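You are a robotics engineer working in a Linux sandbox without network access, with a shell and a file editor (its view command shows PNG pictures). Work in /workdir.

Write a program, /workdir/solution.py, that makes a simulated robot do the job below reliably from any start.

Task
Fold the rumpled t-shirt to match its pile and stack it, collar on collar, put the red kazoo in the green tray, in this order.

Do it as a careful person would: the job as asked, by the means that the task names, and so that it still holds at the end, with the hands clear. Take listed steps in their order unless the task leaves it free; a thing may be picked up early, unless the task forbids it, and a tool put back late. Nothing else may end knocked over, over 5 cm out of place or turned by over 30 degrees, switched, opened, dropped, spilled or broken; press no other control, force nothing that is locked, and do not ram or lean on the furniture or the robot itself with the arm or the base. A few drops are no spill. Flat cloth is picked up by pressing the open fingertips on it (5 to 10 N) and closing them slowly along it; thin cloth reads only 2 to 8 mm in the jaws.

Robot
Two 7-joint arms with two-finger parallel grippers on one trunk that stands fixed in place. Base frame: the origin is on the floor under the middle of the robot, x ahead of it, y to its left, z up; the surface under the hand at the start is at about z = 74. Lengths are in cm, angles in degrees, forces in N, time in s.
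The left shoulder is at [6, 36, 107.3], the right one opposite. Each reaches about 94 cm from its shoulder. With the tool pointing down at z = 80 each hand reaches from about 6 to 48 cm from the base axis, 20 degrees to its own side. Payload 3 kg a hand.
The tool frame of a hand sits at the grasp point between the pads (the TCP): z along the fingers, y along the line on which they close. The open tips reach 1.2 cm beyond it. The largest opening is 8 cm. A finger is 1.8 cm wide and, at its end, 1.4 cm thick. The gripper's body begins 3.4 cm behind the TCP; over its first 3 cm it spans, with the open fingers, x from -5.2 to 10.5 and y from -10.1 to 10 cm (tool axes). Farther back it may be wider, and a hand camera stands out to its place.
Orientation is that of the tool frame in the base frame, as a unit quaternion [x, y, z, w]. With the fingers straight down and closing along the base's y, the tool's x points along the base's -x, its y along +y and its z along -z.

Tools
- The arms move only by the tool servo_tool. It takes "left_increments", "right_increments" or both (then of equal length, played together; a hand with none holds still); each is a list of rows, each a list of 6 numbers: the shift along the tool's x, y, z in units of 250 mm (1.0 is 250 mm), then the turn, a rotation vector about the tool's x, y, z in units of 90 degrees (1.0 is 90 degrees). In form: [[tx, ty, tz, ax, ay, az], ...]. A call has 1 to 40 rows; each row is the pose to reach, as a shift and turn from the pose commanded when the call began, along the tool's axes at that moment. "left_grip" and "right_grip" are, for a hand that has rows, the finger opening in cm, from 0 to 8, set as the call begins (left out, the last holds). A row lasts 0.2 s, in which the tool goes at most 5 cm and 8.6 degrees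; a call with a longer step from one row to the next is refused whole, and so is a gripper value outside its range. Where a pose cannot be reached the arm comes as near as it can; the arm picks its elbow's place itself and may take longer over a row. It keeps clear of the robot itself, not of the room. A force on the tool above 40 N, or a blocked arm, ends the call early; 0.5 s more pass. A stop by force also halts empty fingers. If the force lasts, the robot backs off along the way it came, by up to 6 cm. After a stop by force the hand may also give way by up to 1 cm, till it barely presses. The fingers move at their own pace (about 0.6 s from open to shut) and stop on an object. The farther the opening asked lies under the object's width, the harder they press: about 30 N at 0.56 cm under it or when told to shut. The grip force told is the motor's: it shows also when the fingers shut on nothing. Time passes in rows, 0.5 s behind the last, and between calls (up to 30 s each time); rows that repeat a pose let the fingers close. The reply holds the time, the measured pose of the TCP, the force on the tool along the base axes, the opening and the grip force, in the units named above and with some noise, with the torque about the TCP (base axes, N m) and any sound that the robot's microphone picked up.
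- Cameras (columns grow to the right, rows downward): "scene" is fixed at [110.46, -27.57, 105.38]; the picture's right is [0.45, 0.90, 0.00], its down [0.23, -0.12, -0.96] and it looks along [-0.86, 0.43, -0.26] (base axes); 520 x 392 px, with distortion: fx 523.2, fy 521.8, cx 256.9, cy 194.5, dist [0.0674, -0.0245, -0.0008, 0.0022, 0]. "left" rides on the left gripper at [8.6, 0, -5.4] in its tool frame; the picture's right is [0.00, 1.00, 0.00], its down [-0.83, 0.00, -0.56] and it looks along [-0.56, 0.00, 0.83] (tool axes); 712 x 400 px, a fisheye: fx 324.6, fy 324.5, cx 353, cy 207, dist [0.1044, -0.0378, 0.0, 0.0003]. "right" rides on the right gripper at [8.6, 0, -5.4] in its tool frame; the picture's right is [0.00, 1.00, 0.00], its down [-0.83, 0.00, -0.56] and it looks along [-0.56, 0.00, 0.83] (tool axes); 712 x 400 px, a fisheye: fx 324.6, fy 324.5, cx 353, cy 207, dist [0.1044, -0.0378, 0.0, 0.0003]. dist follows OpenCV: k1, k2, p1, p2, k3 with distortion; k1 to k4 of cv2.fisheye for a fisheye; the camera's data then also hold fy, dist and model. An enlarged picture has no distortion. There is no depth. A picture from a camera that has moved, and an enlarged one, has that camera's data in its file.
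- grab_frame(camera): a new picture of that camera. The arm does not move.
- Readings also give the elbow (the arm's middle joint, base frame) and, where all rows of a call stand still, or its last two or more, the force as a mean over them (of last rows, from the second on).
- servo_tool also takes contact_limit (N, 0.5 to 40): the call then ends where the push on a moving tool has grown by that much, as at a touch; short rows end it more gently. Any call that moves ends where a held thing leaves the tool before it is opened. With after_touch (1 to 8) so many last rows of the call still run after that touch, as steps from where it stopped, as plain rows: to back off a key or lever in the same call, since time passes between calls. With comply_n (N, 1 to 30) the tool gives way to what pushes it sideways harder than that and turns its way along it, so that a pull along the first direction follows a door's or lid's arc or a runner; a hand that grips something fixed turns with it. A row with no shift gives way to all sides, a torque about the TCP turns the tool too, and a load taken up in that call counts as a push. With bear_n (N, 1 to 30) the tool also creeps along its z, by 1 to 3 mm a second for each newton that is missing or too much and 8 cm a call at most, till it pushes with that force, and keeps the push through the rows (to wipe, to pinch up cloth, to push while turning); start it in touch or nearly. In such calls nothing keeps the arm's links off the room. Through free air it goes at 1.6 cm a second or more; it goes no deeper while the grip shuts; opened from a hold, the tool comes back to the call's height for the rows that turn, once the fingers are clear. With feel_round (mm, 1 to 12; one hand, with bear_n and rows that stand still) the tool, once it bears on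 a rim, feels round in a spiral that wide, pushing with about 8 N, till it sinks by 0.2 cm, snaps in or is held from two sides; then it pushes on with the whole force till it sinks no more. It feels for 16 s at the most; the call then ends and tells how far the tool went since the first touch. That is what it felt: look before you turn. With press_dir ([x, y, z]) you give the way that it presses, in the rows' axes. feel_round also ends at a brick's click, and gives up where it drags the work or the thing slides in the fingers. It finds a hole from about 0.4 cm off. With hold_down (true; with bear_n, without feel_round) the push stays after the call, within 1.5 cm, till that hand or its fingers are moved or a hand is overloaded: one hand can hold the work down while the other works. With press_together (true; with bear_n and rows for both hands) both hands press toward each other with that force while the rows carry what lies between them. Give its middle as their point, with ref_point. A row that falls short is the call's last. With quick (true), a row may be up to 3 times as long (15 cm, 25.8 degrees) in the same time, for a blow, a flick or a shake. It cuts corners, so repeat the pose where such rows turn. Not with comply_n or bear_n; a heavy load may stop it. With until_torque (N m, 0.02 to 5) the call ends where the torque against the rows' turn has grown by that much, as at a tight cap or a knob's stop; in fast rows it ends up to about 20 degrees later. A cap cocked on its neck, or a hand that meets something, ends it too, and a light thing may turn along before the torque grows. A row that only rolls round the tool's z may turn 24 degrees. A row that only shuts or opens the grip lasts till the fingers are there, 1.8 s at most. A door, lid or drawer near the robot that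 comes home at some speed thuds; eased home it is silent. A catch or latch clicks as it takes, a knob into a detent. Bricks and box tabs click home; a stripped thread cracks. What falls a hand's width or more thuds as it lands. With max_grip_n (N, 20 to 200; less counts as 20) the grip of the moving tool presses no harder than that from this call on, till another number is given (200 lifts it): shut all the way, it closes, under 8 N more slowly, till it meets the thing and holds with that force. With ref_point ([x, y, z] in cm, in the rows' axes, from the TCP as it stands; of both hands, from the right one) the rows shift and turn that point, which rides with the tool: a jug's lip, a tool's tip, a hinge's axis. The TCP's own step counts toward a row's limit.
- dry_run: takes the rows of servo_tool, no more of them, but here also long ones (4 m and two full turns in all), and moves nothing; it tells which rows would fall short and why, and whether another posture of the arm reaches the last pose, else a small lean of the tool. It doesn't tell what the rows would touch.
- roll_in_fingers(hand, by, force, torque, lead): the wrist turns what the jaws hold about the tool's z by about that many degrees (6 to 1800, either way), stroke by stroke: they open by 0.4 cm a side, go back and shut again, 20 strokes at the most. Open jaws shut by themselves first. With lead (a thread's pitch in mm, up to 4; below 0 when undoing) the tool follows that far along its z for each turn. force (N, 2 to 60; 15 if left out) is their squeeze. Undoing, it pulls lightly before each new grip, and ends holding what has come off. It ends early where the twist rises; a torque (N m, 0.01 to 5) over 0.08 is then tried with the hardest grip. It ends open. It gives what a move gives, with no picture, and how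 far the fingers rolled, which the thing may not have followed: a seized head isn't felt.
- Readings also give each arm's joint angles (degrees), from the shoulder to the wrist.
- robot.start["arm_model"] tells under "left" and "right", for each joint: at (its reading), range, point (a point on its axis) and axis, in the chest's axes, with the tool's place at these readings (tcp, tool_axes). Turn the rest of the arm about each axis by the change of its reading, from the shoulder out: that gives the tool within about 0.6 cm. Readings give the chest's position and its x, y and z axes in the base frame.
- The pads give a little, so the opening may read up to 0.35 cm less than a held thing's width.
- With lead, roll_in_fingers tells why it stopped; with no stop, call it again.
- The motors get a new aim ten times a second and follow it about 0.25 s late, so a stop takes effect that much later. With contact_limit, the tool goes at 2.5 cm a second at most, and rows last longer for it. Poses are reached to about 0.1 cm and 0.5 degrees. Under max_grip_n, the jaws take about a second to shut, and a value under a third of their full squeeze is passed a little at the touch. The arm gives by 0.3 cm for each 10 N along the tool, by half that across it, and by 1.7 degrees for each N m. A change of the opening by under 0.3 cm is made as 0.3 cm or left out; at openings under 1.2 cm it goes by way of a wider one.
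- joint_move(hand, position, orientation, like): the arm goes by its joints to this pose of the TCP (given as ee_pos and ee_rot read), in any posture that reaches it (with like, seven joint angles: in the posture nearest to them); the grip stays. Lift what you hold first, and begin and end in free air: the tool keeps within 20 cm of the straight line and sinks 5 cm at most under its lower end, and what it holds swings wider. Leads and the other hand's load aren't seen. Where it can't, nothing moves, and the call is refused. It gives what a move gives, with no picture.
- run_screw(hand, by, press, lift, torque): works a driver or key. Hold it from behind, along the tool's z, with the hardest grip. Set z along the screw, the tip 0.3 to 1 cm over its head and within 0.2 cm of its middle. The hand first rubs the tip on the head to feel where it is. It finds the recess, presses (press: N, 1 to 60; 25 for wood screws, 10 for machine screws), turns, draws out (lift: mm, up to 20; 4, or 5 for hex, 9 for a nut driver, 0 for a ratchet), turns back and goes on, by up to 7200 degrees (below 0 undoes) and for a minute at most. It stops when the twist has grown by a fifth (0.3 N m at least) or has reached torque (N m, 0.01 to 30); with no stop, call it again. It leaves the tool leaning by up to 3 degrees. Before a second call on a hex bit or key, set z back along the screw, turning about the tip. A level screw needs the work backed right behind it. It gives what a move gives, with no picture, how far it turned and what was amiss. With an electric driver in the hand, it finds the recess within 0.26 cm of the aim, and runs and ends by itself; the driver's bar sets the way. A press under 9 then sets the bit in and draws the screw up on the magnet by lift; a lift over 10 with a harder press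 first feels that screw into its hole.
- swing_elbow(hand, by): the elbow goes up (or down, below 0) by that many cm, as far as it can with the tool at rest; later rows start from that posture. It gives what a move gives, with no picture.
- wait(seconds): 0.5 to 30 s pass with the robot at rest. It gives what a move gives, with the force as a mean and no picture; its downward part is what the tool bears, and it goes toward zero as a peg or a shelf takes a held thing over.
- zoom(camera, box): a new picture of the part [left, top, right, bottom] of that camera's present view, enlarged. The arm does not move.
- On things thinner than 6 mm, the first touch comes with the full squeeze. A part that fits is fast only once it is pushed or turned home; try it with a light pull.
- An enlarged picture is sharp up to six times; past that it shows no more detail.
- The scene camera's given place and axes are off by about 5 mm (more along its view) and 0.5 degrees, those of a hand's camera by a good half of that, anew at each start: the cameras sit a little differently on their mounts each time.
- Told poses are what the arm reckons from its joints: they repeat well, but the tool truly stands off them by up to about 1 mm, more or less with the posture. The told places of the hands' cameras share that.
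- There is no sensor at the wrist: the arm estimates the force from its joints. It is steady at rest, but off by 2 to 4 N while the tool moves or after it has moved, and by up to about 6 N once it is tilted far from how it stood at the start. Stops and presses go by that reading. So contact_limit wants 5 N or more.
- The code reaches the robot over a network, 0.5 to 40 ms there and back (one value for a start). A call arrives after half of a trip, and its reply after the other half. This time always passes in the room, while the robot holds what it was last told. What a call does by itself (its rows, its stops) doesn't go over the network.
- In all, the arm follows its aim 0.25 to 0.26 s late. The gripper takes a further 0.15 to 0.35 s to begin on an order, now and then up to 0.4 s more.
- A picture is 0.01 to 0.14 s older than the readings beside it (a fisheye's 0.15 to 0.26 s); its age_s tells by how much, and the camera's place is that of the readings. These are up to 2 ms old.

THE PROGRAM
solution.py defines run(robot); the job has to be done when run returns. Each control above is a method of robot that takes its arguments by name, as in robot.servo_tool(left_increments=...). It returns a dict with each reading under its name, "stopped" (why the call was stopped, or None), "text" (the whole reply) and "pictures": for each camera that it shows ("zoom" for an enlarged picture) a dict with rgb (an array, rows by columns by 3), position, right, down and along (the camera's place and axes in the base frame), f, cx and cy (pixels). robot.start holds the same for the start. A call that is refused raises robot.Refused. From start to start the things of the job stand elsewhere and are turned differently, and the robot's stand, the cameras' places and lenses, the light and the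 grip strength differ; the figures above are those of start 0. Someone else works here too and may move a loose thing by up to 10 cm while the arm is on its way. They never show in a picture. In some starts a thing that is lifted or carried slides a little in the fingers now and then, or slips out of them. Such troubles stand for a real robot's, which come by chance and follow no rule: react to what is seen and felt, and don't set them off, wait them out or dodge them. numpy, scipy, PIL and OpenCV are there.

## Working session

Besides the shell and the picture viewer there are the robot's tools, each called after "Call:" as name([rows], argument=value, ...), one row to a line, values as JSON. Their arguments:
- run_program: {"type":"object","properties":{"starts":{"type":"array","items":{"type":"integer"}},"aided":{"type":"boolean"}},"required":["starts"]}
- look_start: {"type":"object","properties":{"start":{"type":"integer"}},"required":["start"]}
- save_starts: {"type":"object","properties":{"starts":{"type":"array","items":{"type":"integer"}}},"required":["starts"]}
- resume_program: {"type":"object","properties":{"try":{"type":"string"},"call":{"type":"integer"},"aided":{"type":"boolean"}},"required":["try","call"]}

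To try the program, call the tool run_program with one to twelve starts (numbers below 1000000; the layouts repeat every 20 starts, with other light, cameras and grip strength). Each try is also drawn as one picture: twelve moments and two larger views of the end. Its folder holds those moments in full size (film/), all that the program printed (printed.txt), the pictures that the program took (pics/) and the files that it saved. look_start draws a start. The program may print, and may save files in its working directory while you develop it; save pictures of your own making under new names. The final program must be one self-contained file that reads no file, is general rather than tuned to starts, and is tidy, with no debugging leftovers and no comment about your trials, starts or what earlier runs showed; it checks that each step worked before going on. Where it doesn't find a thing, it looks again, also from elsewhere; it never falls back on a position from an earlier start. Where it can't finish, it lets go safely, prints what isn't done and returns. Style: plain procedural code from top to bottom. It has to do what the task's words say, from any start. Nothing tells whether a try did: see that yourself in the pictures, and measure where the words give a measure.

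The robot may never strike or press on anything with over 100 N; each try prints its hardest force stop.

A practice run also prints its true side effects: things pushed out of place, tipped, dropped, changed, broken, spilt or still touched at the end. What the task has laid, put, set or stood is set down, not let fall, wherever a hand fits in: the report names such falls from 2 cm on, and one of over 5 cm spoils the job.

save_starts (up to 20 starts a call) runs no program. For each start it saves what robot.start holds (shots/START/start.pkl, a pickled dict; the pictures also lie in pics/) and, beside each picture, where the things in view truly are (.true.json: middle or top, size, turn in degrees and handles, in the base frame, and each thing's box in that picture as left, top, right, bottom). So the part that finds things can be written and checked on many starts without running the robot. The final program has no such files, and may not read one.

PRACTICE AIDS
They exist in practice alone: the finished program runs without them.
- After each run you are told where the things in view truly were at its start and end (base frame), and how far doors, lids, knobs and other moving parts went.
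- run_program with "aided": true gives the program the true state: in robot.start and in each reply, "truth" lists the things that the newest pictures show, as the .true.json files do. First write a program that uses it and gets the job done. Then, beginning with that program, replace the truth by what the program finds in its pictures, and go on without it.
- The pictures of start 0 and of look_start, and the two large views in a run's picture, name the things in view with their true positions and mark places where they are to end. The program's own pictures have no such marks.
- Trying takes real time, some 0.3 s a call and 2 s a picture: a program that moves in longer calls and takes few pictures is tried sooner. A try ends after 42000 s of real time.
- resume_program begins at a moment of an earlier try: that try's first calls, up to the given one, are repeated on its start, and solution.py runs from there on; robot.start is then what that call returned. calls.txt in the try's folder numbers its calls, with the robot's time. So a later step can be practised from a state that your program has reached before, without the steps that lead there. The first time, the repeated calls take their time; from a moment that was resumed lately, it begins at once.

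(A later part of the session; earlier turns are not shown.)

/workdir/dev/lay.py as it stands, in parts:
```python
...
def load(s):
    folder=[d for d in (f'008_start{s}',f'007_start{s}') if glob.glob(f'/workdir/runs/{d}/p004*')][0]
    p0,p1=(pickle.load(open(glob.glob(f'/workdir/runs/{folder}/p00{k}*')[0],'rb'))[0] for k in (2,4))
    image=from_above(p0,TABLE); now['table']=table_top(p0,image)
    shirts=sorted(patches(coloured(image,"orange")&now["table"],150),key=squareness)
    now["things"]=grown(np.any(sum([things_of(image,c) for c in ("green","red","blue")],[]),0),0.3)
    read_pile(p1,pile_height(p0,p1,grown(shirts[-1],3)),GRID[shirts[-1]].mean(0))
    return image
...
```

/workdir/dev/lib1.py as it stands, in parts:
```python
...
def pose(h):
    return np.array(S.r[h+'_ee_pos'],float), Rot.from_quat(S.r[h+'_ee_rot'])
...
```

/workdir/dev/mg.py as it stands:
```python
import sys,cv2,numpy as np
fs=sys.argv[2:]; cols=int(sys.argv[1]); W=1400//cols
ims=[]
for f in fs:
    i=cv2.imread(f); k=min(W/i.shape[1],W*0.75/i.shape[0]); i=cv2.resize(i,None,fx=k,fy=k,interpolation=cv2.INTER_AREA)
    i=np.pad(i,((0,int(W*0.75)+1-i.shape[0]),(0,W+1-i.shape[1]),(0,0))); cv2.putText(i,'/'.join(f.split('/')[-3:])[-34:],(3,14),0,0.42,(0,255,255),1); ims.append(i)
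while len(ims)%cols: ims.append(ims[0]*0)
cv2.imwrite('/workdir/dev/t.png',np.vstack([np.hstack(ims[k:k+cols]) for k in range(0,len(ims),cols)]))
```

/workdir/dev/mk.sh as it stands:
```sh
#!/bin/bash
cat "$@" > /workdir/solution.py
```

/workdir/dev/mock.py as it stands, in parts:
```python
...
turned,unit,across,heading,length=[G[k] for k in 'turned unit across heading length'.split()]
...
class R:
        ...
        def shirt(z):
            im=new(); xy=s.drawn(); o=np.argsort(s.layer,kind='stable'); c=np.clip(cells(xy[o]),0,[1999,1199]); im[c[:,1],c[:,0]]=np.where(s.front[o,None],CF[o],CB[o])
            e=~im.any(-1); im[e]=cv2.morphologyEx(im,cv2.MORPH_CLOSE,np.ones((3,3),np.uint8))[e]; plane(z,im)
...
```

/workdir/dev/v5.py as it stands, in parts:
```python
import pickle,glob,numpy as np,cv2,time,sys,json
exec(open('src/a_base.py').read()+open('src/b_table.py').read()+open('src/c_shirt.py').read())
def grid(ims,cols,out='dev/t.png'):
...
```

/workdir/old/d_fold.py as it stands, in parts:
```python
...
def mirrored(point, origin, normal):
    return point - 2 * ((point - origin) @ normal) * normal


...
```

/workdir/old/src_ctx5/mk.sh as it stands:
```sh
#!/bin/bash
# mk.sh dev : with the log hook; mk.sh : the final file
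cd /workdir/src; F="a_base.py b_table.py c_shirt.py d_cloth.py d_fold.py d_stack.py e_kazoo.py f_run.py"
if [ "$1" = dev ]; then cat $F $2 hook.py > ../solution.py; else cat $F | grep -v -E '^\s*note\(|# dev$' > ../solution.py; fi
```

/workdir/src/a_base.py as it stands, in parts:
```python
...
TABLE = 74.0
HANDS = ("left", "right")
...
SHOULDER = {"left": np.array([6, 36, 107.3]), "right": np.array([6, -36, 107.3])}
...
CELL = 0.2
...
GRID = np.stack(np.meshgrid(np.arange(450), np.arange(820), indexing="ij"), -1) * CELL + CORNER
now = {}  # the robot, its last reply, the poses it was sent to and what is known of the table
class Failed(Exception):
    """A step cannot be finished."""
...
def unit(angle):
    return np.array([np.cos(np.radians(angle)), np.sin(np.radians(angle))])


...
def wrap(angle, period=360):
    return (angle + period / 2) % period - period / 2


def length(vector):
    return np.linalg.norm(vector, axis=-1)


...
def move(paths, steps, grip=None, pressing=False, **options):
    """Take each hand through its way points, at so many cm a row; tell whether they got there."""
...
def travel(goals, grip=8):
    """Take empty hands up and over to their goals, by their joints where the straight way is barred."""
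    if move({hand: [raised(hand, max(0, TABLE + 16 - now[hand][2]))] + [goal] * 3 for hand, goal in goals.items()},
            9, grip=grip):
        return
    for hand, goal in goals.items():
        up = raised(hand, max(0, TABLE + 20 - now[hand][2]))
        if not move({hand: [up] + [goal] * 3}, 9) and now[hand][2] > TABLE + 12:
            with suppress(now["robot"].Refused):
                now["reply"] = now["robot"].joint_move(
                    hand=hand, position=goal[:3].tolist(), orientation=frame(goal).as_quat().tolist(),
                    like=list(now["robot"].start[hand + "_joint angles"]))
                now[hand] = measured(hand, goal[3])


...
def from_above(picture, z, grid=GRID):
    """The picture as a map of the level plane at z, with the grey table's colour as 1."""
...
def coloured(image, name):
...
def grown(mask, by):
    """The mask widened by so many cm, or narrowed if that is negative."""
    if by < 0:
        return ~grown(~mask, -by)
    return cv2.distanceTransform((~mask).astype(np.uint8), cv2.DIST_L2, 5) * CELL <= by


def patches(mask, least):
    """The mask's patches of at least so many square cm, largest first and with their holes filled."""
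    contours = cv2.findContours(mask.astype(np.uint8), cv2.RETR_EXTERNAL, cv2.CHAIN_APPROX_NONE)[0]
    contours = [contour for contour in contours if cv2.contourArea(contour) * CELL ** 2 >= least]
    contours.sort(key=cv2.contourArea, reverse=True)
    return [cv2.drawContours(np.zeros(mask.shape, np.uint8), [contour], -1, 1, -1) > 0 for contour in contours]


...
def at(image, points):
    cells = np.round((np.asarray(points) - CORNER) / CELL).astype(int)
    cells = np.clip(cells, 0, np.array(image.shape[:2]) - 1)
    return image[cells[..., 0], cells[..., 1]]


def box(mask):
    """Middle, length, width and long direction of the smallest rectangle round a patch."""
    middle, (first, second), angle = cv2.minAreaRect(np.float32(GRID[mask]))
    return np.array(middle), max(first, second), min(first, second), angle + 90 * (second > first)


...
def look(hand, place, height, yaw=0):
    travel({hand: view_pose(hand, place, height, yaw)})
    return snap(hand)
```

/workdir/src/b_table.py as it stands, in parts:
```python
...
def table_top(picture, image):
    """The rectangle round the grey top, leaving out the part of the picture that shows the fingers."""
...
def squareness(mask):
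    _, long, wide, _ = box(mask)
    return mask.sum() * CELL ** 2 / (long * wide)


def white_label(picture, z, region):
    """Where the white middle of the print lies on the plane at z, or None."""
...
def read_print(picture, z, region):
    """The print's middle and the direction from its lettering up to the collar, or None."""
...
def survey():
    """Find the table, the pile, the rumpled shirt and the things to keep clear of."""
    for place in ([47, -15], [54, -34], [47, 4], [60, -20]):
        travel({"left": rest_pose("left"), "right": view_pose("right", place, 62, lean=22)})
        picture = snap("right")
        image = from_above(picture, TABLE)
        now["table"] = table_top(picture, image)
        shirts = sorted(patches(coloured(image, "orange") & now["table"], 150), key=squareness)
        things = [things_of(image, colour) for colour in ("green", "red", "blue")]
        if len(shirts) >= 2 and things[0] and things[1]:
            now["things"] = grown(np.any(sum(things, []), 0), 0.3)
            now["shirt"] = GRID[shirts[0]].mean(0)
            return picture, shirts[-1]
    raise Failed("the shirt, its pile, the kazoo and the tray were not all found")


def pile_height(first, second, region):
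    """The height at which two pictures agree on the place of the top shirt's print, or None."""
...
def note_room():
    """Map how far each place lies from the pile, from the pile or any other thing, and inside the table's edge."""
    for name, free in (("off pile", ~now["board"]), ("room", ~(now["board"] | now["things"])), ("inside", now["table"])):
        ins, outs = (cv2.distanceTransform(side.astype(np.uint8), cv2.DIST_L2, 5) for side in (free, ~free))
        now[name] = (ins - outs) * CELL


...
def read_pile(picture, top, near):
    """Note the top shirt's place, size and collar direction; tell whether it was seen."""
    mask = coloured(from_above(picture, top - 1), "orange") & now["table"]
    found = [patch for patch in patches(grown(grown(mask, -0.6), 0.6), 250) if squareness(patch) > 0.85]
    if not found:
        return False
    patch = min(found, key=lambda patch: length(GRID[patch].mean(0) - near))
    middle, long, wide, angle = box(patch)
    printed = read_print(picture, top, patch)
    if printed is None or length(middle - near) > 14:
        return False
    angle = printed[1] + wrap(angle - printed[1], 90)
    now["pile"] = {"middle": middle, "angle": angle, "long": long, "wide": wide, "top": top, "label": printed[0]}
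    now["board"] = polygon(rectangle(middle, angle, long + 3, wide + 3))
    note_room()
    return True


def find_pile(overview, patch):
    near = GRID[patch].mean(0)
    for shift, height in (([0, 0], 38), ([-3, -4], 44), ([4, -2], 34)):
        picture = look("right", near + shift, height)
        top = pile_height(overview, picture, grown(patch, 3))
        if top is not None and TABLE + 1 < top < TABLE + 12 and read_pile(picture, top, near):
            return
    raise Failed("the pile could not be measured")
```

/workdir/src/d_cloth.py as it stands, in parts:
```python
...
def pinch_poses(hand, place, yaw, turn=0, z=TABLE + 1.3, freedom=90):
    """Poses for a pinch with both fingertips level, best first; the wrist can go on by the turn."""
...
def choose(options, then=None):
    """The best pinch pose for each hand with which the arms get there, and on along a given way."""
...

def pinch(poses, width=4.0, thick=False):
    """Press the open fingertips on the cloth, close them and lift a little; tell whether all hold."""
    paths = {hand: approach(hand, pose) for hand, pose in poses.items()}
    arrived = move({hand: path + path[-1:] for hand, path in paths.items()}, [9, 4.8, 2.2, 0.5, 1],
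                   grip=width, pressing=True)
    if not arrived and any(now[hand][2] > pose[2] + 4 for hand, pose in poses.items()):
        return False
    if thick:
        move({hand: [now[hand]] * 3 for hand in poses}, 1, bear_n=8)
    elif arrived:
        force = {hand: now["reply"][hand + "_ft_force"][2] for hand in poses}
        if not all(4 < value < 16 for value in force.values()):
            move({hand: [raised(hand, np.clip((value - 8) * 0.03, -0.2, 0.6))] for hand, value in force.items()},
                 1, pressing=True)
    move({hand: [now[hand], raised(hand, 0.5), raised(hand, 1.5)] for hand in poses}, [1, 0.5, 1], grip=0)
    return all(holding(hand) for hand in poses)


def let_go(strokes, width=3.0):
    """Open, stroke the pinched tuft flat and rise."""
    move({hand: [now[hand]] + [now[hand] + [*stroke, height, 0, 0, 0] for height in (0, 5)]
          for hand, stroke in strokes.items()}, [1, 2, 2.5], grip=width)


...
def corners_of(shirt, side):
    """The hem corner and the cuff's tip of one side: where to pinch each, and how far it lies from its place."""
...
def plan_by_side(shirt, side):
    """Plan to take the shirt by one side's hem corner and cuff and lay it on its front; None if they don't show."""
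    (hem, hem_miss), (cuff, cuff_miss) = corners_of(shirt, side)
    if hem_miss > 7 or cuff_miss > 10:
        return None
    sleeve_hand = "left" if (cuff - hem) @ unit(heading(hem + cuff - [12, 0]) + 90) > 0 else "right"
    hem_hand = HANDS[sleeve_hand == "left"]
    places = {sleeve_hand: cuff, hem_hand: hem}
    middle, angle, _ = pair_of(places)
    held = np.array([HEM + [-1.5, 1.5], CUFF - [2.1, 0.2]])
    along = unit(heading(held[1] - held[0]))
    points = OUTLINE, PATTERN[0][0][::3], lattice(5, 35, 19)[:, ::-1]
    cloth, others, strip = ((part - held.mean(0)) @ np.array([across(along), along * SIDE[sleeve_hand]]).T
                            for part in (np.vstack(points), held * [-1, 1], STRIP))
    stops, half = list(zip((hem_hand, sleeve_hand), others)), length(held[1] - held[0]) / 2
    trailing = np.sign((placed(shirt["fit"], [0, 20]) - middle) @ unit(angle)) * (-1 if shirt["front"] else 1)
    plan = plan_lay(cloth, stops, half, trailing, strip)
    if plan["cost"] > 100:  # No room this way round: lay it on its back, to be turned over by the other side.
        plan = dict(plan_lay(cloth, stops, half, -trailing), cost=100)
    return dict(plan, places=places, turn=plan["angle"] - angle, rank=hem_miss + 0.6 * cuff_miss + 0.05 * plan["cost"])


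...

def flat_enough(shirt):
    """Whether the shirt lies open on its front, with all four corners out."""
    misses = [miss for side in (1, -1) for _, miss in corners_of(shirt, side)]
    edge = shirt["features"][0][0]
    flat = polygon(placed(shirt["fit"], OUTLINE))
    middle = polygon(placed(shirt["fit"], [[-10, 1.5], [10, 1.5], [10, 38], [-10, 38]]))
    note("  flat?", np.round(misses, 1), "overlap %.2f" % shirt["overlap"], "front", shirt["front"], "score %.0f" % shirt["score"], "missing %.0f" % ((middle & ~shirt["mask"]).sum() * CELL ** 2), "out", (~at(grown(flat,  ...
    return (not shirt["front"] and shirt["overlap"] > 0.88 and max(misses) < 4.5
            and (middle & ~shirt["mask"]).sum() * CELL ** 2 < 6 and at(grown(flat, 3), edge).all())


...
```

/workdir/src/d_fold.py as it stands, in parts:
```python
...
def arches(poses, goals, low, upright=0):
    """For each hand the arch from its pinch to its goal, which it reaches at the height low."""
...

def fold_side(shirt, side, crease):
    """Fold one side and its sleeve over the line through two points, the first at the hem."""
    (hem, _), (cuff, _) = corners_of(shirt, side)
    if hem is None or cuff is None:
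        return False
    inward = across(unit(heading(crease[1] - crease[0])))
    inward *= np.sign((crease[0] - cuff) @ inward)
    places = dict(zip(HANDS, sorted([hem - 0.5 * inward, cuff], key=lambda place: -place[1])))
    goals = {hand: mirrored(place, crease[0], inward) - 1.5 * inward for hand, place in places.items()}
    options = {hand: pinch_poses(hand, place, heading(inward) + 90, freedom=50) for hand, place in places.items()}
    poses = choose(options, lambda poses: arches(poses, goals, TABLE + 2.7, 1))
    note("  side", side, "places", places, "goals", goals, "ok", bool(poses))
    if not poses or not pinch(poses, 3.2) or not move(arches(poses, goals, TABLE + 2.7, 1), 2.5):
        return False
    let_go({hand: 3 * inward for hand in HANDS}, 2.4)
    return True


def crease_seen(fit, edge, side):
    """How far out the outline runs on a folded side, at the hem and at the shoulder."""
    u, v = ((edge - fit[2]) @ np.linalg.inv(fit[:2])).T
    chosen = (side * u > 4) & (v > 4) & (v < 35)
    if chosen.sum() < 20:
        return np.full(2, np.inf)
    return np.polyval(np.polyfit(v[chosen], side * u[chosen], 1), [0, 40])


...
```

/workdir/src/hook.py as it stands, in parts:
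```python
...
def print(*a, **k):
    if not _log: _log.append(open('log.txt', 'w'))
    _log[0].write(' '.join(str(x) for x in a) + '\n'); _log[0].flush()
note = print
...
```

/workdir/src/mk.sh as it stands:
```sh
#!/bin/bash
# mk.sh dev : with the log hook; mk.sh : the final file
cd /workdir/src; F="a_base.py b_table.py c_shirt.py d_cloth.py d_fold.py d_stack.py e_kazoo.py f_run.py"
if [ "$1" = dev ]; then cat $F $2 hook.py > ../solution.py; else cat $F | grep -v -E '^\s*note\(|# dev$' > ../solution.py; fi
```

```bash
cd /workdir; sed -i 's|unit(heading(hem + cuff - \[12, 0\]) + 90)|unit(heading(hem + cuff - [12, 0]) / 2 + 90)|' src/d_cloth.py; src/mk.sh dev; (for n in 2 7 12 13 14; do echo == $n; timeout 250 python3 dev/mock.py $n 2>&1 | grep -v -E "lay cost|side -?1 pl|  way|kazoo \(|first crease" | cut -c1-150; done > /tmp/a.txt &) ; for n in 9 15 16 17 18; do echo == $n; timeout 250 python3 dev/mock.py $n $((n+100)) 2>&1 | grep -v -E "lay cost|side -?1 pl|  way|kazoo \(|first crease"| cut -c1-150; done > /tmp/b.txt; sleep 20; cat /tmp/a.txt /tmp/b.txt | grep -v -E "^(LAID|FOLD|  strip|kazoo at)"
```

```text
== 2
  flat? [ 1.2 99.   6.3 99. ] overlap 0.37 front False score 39 missing 317 out 0
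  flat? [0.1 0.1 0.2 0.4] overlap 0.99 front True score 194 missing 0 out 0
  flat? [0.  0.4 0.  0.3] overlap 0.99 front False score 174 missing 0 out 0
  shift to [71.  -5.2] -122.0 {'left': array([2. , 7.2]), 'right': array([36.34734144, -7.2       ])}
   pair [ 44. -34.  75. -62.   9. -16.] [ 57. -42.  75. 118.  -9.  16.] 3.4
  packet {'angle': 58.0, 'long': 20.4, 'wide': 18.8, 'label': [-1.6, 0.2], 'middle': [65.5, -13.9]} print 58 end 11.9 fill 0.97
  drag cost 10.0 [[8.0, 15.0], [19.0, 0.0], [11.0, -22.0], [30.0, -60.0]]
  stacked [2.2 0.5] 5 union [ 25.   20.6 169.6] pile {'middle': array([ 56.71926117, -72.41872406]), 'angle': np.float64(-15.123977661132812), 'long':
SHIFT [ 58.7 -28.7] [ 60.8 -21.5] -46
DRAG True [ 58.4 -72.3] [56.7, -72.4]
T 140.7 pics 17
== 7
  flat? [ 0.4 99.   0.4  9.7] overlap 0.22 front False score 41 missing 533 out 145
  flat? [99.   3.7  1.6  0.5] overlap 0.67 front True score 90 missing 205 out 0
  flat? [0.2 0.1 0.2 0.2] overlap 0.99 front False score 174 missing 0 out 0
  shift to [ 40.2 -23.4] 42.0 {'left': array([36.31615574, -7.2       ]), 'right': array([2. , 7.2])}
   pair [ 64.   8.  75. -78.   4. -18.] [ 74.  -3.  75. 102.  -4.  18.] 5.2
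  packet {'angle': -138.0, 'long': 20.5, 'wide': 18.7, 'label': [-1.5, -0.0], 'middle': [47.7, -16.6]} print -138 end 11.7 fill 0.97
  drag cost 15.9 [[6.0, -21.0], [9.0, 0.0], [16.0, -185.0], [30.0, 15.0]]
  stacked [1.5 1.1] -3 union [23.9 20.8 31.3] pile {'middle': array([ 46.61330795, -49.59807587]), 'angle': np.float64(32.17121124267578), 'long': 23.
SHIFT [ 62.7 -13.7] [ 54.4 -10.6] -90
DRAG True [ 46.8 -48.1] [46.6, -49.6]
T 142.1 pics 16
== 12
  flat? [99.   0.3 99.   3. ] overlap 0.33 front False score 47 missing 498 out 0
  flat? [ 3.4  1.5 99.   3.1] overlap 0.68 front False score 78 missing 167 out 0
  flat? [0.3 0.1 0.2 0.2] overlap 0.99 front True score 194 missing 0 out 0
  flat? [0.3 0.2 0.2 0. ] overlap 0.99 front False score 174 missing 0 out 0
   pair [ 39. -21.  75. -55.  10. -15.] [ 53. -27.  75. 125. -10.  15.] 3.4
  packet {'angle': 63.9, 'long': 20.3, 'wide': 18.8, 'label': [-1.6, 0.2], 'middle': [58.4, 1.7]} print 64 end 12.0 fill 0.97
  drag cost 11.2 [[10.0, 18.0], [21.0, 0.0], [13.0, -48.0], [30.0, -60.0]]
  stacked [2.2 0.4] 5 union [ 24.9  20.6 152.4] pile {'middle': array([ 46.70100784, -53.01144409]), 'angle': np.float64(-31.865985870361328), 'long':
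DRAG True [ 48.3 -53.4] [46.7, -53.0]
T 142.5 pics 15
== 13
  flat? [10.  99.   0.2  7.5] overlap 0.23 front False score 42 missing 604 out 128
  flat? [99.   7.2  1.2  1.6] overlap 0.63 front False score 74 missing 201 out 5
  flat? [0.2 0.2 0.2 2.2] overlap 0.99 front False score 173 missing 0 out 0
   pair [ 47.   4.  75. -24.   7.  -3.] [ 62.   5.  75. 156. -20.   9.] 3.4
  packet {'angle': -84.0, 'long': 20.5, 'wide': 18.8, 'label': [-1.6, -0.0], 'middle': [57.2, -23.9]} print -84 end 11.8 fill 0.97
  drag cost 18.7 [[1.0, -2.0], [15.0, 0.0], [21.0, -236.0], [30.0, 0.0]]
  packet {'angle': -136.2, 'long': 20.4, 'wide': 18.8, 'label': [-1.6, -0.1], 'middle': [49.0, -6.6]} print -136 end 11.8 fill 0.98
  drag cost 14.5 [[5.0, -60.0], [0.0, 0.0], [11.0, -126.0], [30.0, 0.0]]
  stacked [1.7 1.1] -1 union [23.9 20.5 38. ] pile {'middle': array([ 52.20530701, -52.19891357]), 'angle': np.float64(38.11827850341797), 'long': 23.
   FAR left [ 51. -40.  77.] 71
DRAG False [49.4 -6.2] [52.2, -52.2]
DRAG True [ 52.4 -50.7] [52.2, -52.2]
T 137.7 pics 15
== 14
  flat? [99. 99. 99.  6.] overlap 0.37 front True score 53 missing 372 out 12
  flat? [99.   3.9  1.6  0.5] overlap 0.67 front True score 89 missing 199 out 0
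  flat? [0.1 0.1 0.1 0.2] overlap 0.99 front False score 174 missing 0 out 0
   pair [  65.   20.   75. -141.  -14.  -11.] [50. 18. 75. 39. 14. 11.] 5.2
  packet {'angle': -80.0, 'long': 20.5, 'wide': 18.6, 'label': [-1.6, -0.1], 'middle': [62.1, -9.2]} print -80 end 11.8 fill 0.97
  drag cost 24.1 [[7.0, 25.0], [8.0, 0.0], [22.0, -248.0], [30.0, -45.0]]
  packet {'angle': -119.2, 'long': 20.4, 'wide': 18.7, 'label': [-1.6, -0.0], 'middle': [48.1, 1.4]} print -119 end 11.9 fill 0.97
  drag cost 18.3 [[5.0, -58.0], [0.0, 0.0], [11.0, -126.0], [30.0, -45.0]]
  stacked [2.  0.7] 3 union [24.5 20.5  9.5] pile {'middle': array([ 46.92615891, -37.70923615]), 'angle': np.float64(7.1250128746032715), 'long': 23.
   FAR left [ 72. -23.  79.] 71
DRAG False [48.4  1.9] [46.9, -37.7]
DRAG True [ 48.3 -36.8] [46.9, -37.7]
T 137.8 pics 15
== 9
  flat? [ 0.7  8.9  9.1 99. ] overlap 0.38 front False score 53 missing 430 out 0
  flat? [0.3 0.2 0.2 0.2] overlap 0.99 front False score 174 missing 0 out 0
  AGAIN
  flat? [1.  1.1 0.4 9.4] overlap 0.88 front False score 129 missing 0 out 0
  flat? [ 0.2  0.2  0.4 99. ] overlap 0.86 front False score 125 missing 6 out 0
  flat? [0.4 0.2 0.4 0.2] overlap 0.99 front False score 174 missing 0 out 0
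  shift to [33.2 -9.4] 34.0 {'left': array([36.28113248, -7.2       ]), 'right': array([2. , 7.2])}
   pair [ 61.  19.  75. -86.   1. -18.] [70.  6. 75. 94. -1. 18.] 5.2
  packet {'angle': -145.9, 'long': 20.5, 'wide': 18.8, 'label': [-1.5, -0.0], 'middle': [41.6, -3.8]} print -146 end 11.7 fill 0.97
  drag cost 14.1 [[7.0, -23.0], [9.0, 0.0], [14.0, -156.0], [30.0, -15.0]]
  stacked [1.8 0.9] -1 union [23.8 20.5 17.7] pile {'middle': array([ 42.27933502, -36.22529602]), 'angle': np.float64(17.850317001342773), 'long': 23
SHIFT [65.2 -2.2] [49.1  1.3] -82
DRAG True [ 43.1 -35. ] [42.3, -36.2]
T 169.8 pics 19
== 15
  flat? [ 2.6 99.   1.1 99. ] overlap 0.37 front False score 43 missing 351 out 0
  flat? [ 4.4  1.4 99.   3.1] overlap 0.67 front False score 77 missing 188 out 0
  flat? [0.4 0.1 0.3 0.1] overlap 0.99 front True score 194 missing 0 out 0
  flat? [0.4 0.1 0.2 0.2] overlap 0.99 front False score 173 missing 0 out 0
   pair [ 28. -14.  75. -80.   3. -18.] [ 38. -26.  75. 100.  -3.  18.] 3.4
  packet {'angle': 39.9, 'long': 20.4, 'wide': 18.8, 'label': [-1.6, 0.0], 'middle': [55.2, -2.0]} print 40 end 11.8 fill 0.97
  drag cost 5.6 [[5.0, 31.0], [9.0, 0.0], [9.0, -31.0], [30.0, -30.0]]
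  stacked [1.9 0.8] 1 union [24.  20.5  7.6] pile {'middle': array([ 44.31501007, -50.90306091]), 'angle': np.float64(6.952956676483154), 'long': 23.1
DRAG True [ 45.5 -50. ] [44.3, -50.9]
T 142.6 pics 16
== 16
Stopped: the pile could not be measured. Not done: fold the t-shirt and stack it on its pile; put the red kazoo in the green tray.
T 8.9 pics 4
== 17
  flat? [ 0.6 99.   1.9 99. ] overlap 0.35 front False score 45 missing 383 out 0
  flat? [ 3.6  1.5 99.   3. ] overlap 0.68 front False score 79 missing 166 out 0
  flat? [0.1 0.3 0.2 0.2] overlap 0.99 front True score 194 missing 0 out 0
  flat? [0.3 0.3 0.1 0.2] overlap 0.99 front False score 174 missing 0 out 0
   pair [ 44. -25.  75. -62.   8. -16.] [ 58. -30.  75. 118.  -8.  16.] 3.4
  packet {'angle': 72.2, 'long': 20.5, 'wide': 18.8, 'label': [-1.6, 0.1], 'middle': [59.6, -0.3]} print 72 end 11.8 fill 0.97
  drag cost 2.8 [[6.0, -11.0], [6.0, 0.0], [13.0, -25.0], [30.0, -15.0]]
  stacked [1.8 0.7] 0 union [23.8 20.4 20.1] pile {'middle': array([ 46.61898041, -54.10219574]), 'angle': np.float64(19.98308753967285), 'long': 23.2
DRAG True [ 47.4 -52.9] [46.6, -54.1]
T 140.7 pics 15
== 18
  flat? [99.   7.2 99.   0.7] overlap 0.30 front True score 41 missing 571 out 35
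  flat? [ 1.9  0.3 99.   3.1] overlap 0.67 front False score 95 missing 216 out 0
  flat? [0.  0.2 0.2 0.4] overlap 0.99 front False score 174 missing 0 out 0
   pair [ 48. -27.  75. -40.  14. -11.] [ 63. -22.  75. 140. -14.  11.] 3.4
  packet {'angle': 108.4, 'long': 20.5, 'wide': 18.8, 'label': [-1.5, 0.0], 'middle': [46.3, 2.4]} print 108 end 11.8 fill 0.97
  drag cost 6.3 [[1.0, 2.0], [16.0, 0.0], [10.0, -64.0], [30.0, -30.0]]
  stacked [1.9 0.8] 1 union [24.  20.5 13.4] pile {'middle': array([ 47.13053131, -46.01612854]), 'angle': np.float64(13.069328308105469), 'long': 23.
DRAG True [ 48.3 -44.9] [47.1, -46.0]
T 125.6 pics 14
```

```bash
cd /workdir; grep -E "side|lay cost|AGAIN|DRY" /tmp/mock_start9/log.txt | grep -v -E "^\[[0-9]+\] t" | cut -c1-250; python3 - <<'EOF'
import pickle,numpy as np
for f in 'a_base b_table c_shirt d_cloth'.split(): exec(open(f'/workdir/src/{f}.py').read())
now.update(pickle.load(open('dev/states.pkl','rb'))[9]); note_room()
for d in (76,78,80,82,84,86):
    out=[]
    for bearing in (-60,-40,-20,-5):
        p=SHOULDER['left'][:2]+d*unit(bearing)
        for yaw in (60,90,120):
            o=pinch_poses('left',p,yaw,freedom=50); out.append('-' if not o else f"{wrap(o[0][3]-yaw,180):.0f}/{length(o[0][4:]):.0f}")
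    print(d,out)
EOF
```

```text
  lay cost 13.8 [42.  3.] -24 1
  lay cost 0.3 [71.  0.] 0 -1
  side -1 places {'left': array([46.66257039,  2.79471935]), 'right': array([ 63.16141679, -21.53277478])} goals {'left': array([68.81471105, 10.27265569]), 'right': array([ 70.43580262, -19.0771478 ])} ok True
[30] PIC see_shirt<fold_sides<fold_and_stack cpu 0.0  PILE []
  side 1 places {'left': array([88.75738866, 15.9926354 ]), 'right': array([ 89.01367599, -13.50070806])} goals {'left': array([66.37235811,  9.57465148]), 'right': array([ 81.78240191, -15.57397754])} ok False
  AGAIN
  lay cost 41.7 [82.  2.] 8 -1.0
  lay cost 55.8 [36. -5.] 16 1.0
  lay cost 41.7 [82.  2.] 8 -1.0
  side -1 places {'left': array([40.79358439, -2.33998388]), 'right': array([ 60.61083773, -23.90961344])} goals {'left': array([61.57783508,  8.25661167]), 'right': array([ 67.39397678, -20.45131311])} ok True
[57] PIC see_shirt<fold_sides<fold_and_stack cpu 0.0  PILE []
  side 1 places {'left': array([80.53377274, 16.92184245]), 'right': array([ 84.93100982, -12.35314166])} goals {'left': array([59.23611521,  7.27448841]), 'right': array([ 78.34252883, -15.33757356])} ok True
76 ['-', '-', '-', '0/0', '0/0', '0/0', '0/0', '0/0', '0/0', '0/0', '0/0', '0/0']
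78 ['-', '-', '-', '0/20', '0/10', '0/10', '0/20', '0/10', '0/10', '0/10', '15/10', '0/10']
80 ['-', '-', '-', '30/20', '0/20', '0/10', '-15/30', '15/20', '0/20', '0/30', '30/20', '0/20']
82 ['-', '-', '-', '50/20', '15/20', '0/20', '-30/30', '50/20', '15/20', '-15/30', '50/20', '30/20']
84 ['-', '-', '-', '-', '50/30', '15/30', '-50/30', '-', '30/30', '-50/30', '-', '50/30']
86 ['-', '-', '-', '-', '-', '-', '-', '-', '-', '-', '-', '-']
```

```bash
cd /workdir; python3 - <<'EOF'
def sub(f,a,b):
    s=open(f).read(); assert a in s,(f,a); open(f,'w').write(s.replace(a,b))
def cut(f,a,b,new):
    s=open(f).read(); i=s.index(a); j=s.index(b,i); open(f,'w').write(s[:i]+new+s[j:])
sub('src/d_cloth.py','''def flat_enough(shirt):
    """Whether the shirt lies open on its front, with all four corners out."""''','''def side_pinches(shirt, side):
    """For each hand the poses in which it can pinch one side's hem corner or cuff to fold them in."""
    (hem, _), (cuff, _) = corners_of(shirt, side)
    if hem is None or cuff is None:
        return {hand: [] for hand in HANDS}
    outward = side * shirt["fit"][0]
    places = sorted([hem + 0.5 * outward, cuff], key=lambda place: -place[1])
    return {hand: pinch_poses(hand, place, heading(outward) + 90, freedom=50) for hand, place in zip(HANDS, places)}


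def flat_enough(shirt):
    """Whether the shirt lies open on its front, with all four corners out and in reach."""''')
sub('src/d_cloth.py','''at(grown(flat, 3), edge).all())''','''at(grown(flat, 3), edge).all()
            and all(poses for side in (1, -1) for poses in side_pinches(shirt, side).values()))''')
cut('src/d_fold.py','def fold_side(','def crease_seen','''def fold_side(shirt, side, crease):
    """Fold one side and its sleeve over the line through two points."""
    inward = across(unit(heading(crease[1] - crease[0])))
    inward *= -np.sign(side * shirt["fit"][0] @ inward)

    def way(poses):
        goals = {hand: mirrored(pose[:2], crease[0], inward) - 1.5 * inward for hand, pose in poses.items()}
        return arches(poses, goals, TABLE + 2.7, 1)

    poses = choose(side_pinches(shirt, side), way)
    note("  side", side, poses and {hand: pose.round().tolist() for hand, pose in poses.items()})
    if not poses or not pinch(poses, 3.2) or not move(way(poses), 2.5):
        return False
    let_go({hand: 3 * inward for hand in HANDS}, 2.4)
    return True


''')
sub('src/b_table.py','return picture, shirts[-1]','return picture, shirts')
sub('src/b_table.py','''            now["shirt"] = GRID[shirts[0]].mean(0)
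''','')
cut('src/b_table.py','def find_pile','    raise Failed("the pile could','''def find_pile(overview, shirts):
    """Measure the pile, which is the squarest of the orange patches unless a closer look shows otherwise."""
    for shift, height, index in (([0, 0], 38, -1), ([-3, -4], 44, -1), ([0, 0], 38, 0), ([4, -2], 34, -1)):
        near = GRID[shirts[index]].mean(0)
        picture = look("right", near + shift, height)
        top = pile_height(overview, picture, grown(shirts[index], 3))
        if top is not None and TABLE + 3 < top < TABLE + 12 and read_pile(picture, top, near):
            now["shirt"] = GRID[shirts[-1 - index]].mean(0)
            return
''')
sub('src/d_cloth.py','def pinch(poses, width=4.0, thick=False):','def pinch(poses, width=4.0):')
sub('src/d_cloth.py','''    if thick:
        move({hand: [now[hand]] * 3 for hand in poses}, 1, bear_n=8)
    elif arrived:''','''    if arrived:''')
EOF
src/mk.sh dev; (for n in 16 19 0; do echo == $n; timeout 250 python3 dev/mock.py $n $((n+100)) 2>&1 | grep -E "Stopped|Error|File|AGAIN|^T |stacked" | cut -c1-150; done > /tmp/a.txt &) ; for n in 9 15 7; do echo == $n; timeout 250 python3 dev/mock.py $n $((n+100)) 0.002 2>&1 | grep -E "Stopped|Error|File|AGAIN|^T |stacked|SLIP"| cut -c1-150; done > /tmp/b.txt; sleep 10; cat /tmp/a.txt /tmp/b.txt
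```

```text
== 16
Stopped: the pile could not be measured. Not done: fold the t-shirt and stack it on its pile; put the red kazoo in the green tray.
T 11.6 pics 5
== 19
  stacked [2.  0.8] 1 union [24.1 20.5 21.4] pile {'middle': array([ 52.82917023, -48.60640717]), 'angle': np.float64(20.095232009887695), 'long': 23.
T 138.0 pics 15
== 0
  stacked [2.1 0.6] 4 union [ 24.6  20.7 174.1] pile {'middle': array([ 51.60066223, -49.21572495]), 'angle': np.float64(-8.880653381347656), 'long': 
T 153.1 pics 17
== 9
  stacked [1.8 0.9] -1 union [23.8 20.5 17.4] pile {'middle': array([ 42.30726624, -36.20574951]), 'angle': np.float64(17.969146728515625), 'long': 23
T 130.2 pics 15
== 15
  stacked [1.9 0.8] 1 union [24.  20.5  7.6] pile {'middle': array([ 44.31501007, -50.90306091]), 'angle': np.float64(6.952956676483154), 'long': 23.1
T 142.6 pics 16
== 7
  AGAIN
  stacked [1.6 0.9] -3 union [23.9 20.8 31. ] pile {'middle': array([ 46.63343048, -49.58586884]), 'angle': np.float64(31.89080238342285), 'long': 23.
SLIP
SLIP
T 218.0 pics 27
```

```bash
cd /workdir; python3 dev/mg.py 3 /tmp/mock_start16/m0[1-3].png; python3 - <<'EOF'
import pickle,numpy as np,glob
for f in 'a_base b_table c_shirt d_cloth'.split(): exec(open(f'/workdir/src/{f}.py').read())
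fs=sorted(glob.glob('/tmp/mock_start16/p*.pkl')); P=[pickle.load(open(f,'rb'))[0] for f in fs]
im=from_above(P[0],TABLE); now['table']=table_top(P[0],im)
sh=sorted(patches(coloured(im,"orange")&now["table"],150),key=squareness); print([(GRID[s].mean(0),squareness(s)) for s in sh])
for p in P: print(white_label(p,TABLE,grown(sh[-1],3)), p['position'])
for p in P[1:]: print(pile_height(P[0],p,grown(sh[-1],3)))
EOF
```

```text
[(array([ 55.97958988, -23.69182159]), np.float64(0.6265032274296709)), (array([ 48.60566334, -62.65420622]), np.float64(0.9590138433694706))]
[ 48.4        -62.68992248] [ 47. -15. 136.]
[ 48.26950355 -58.37588652] [ 48.60566334 -62.65420622 112.        ]
[ 48.66666667 -57.95606061] [ 45.60566334 -66.65420622 118.        ]
[ 47.20437956 -64.13722628] [ 55.97958988 -23.69182159 112.        ]
[ 47.58428571 -57.97142857] [ 52.60566334 -64.65420622 108.        ]
78.89148061322476
78.8978669787066
78.82400716598802
78.88299409938536
```

```bash
cd /workdir; python3 - <<'EOF'
import pickle,numpy as np,glob
for f in 'a_base b_table c_shirt d_cloth'.split(): exec(open(f'/workdir/src/{f}.py').read())
fs=sorted(glob.glob('/tmp/mock_start16/p*.pkl')); P=[pickle.load(open(f,'rb'))[0] for f in fs]
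im=from_above(P[0],TABLE); now['table']=table_top(P[0],im); t=GRID[now['table']]; print(t.min(0),t.max(0))
mask = coloured(from_above(P[1], 77.9), "orange") & now["table"]
for p in patches(grown(grown(mask, -0.6), 0.6), 50): print(p.sum()*CELL**2, box(p), squareness(p), read_print(P[1],78.9,p))
EOF
```

```text
[ 27.6 -81.2] [101.8  36.6]
842.3200000000002 (array([ 56.2365036 , -39.38087463]), 61.5599479675293, 23.243253707885742, 69.29096984863281) 0.5886836119573005 (array([ 48.31090909, -58.90181818]), np.int64(-21))
```

View /workdir/dev/t.png

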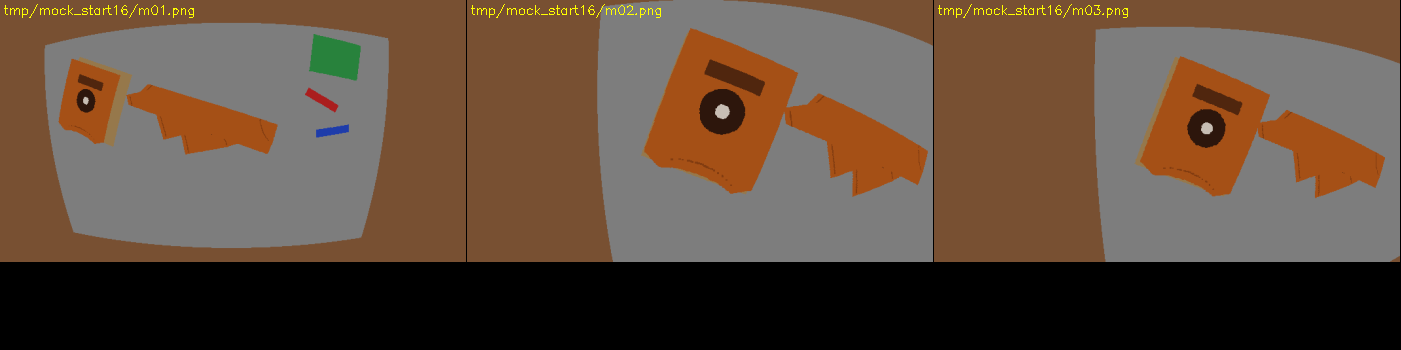

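```bash
cd /workdir; sed -i 's|patches(grown(grown(mask, -0.6), 0.6), 250)|patches(grown(grown(mask, -2), 2.1) \& mask, 250)|; s|(\[0, 0\], 38, -1), (\[-3, -4\], 44, -1), (\[0, 0\], 38, 0), (\[4, -2\], 34, -1)|([0, 0], 38, -1), ([0, 12], 44, -1), ([0, 0], 38, 0), ([-3, -4], 34, -1)|' src/b_table.py; python3 dev/lay.py | head -5; src/mk.sh dev; timeout 250 python3 dev/mock.py 16 116 2>&1 | grep -E "Stopped|Error|File|AGAIN|^T |stacked" | cut -c1-150
```

```text
0 [ 51.4 -49.7] -8 table [ 27. -73.] [102.  47.] things [30. 13.] [59. 31.]
1 [ 45.7 -57.5] -26 table [ 27. -78.] [102.  42.] things [28. 12.] [61. 32.]
2 [ 56.7 -72.8] -14 table [ 37. -94.] [102.  27.] things [39. -3.] [73. 15.]
3 [ 56.5 -37.6] 4 table [ 32. -67.] [102.  52.] things [37. 22.] [67. 41.]
4 [ 49.4 -49.1] 34 table [ 27. -73.] [102.  47.] things [29. 12.] [59. 35.]
  stacked [2.1 0.7] 5 union [ 24.9  20.7 161.6] pile {'middle': array([ 48.77371597, -59.12836075]), 'angle': np.float64(-21.037513732910156), 'long':
T 142.3 pics 16
```

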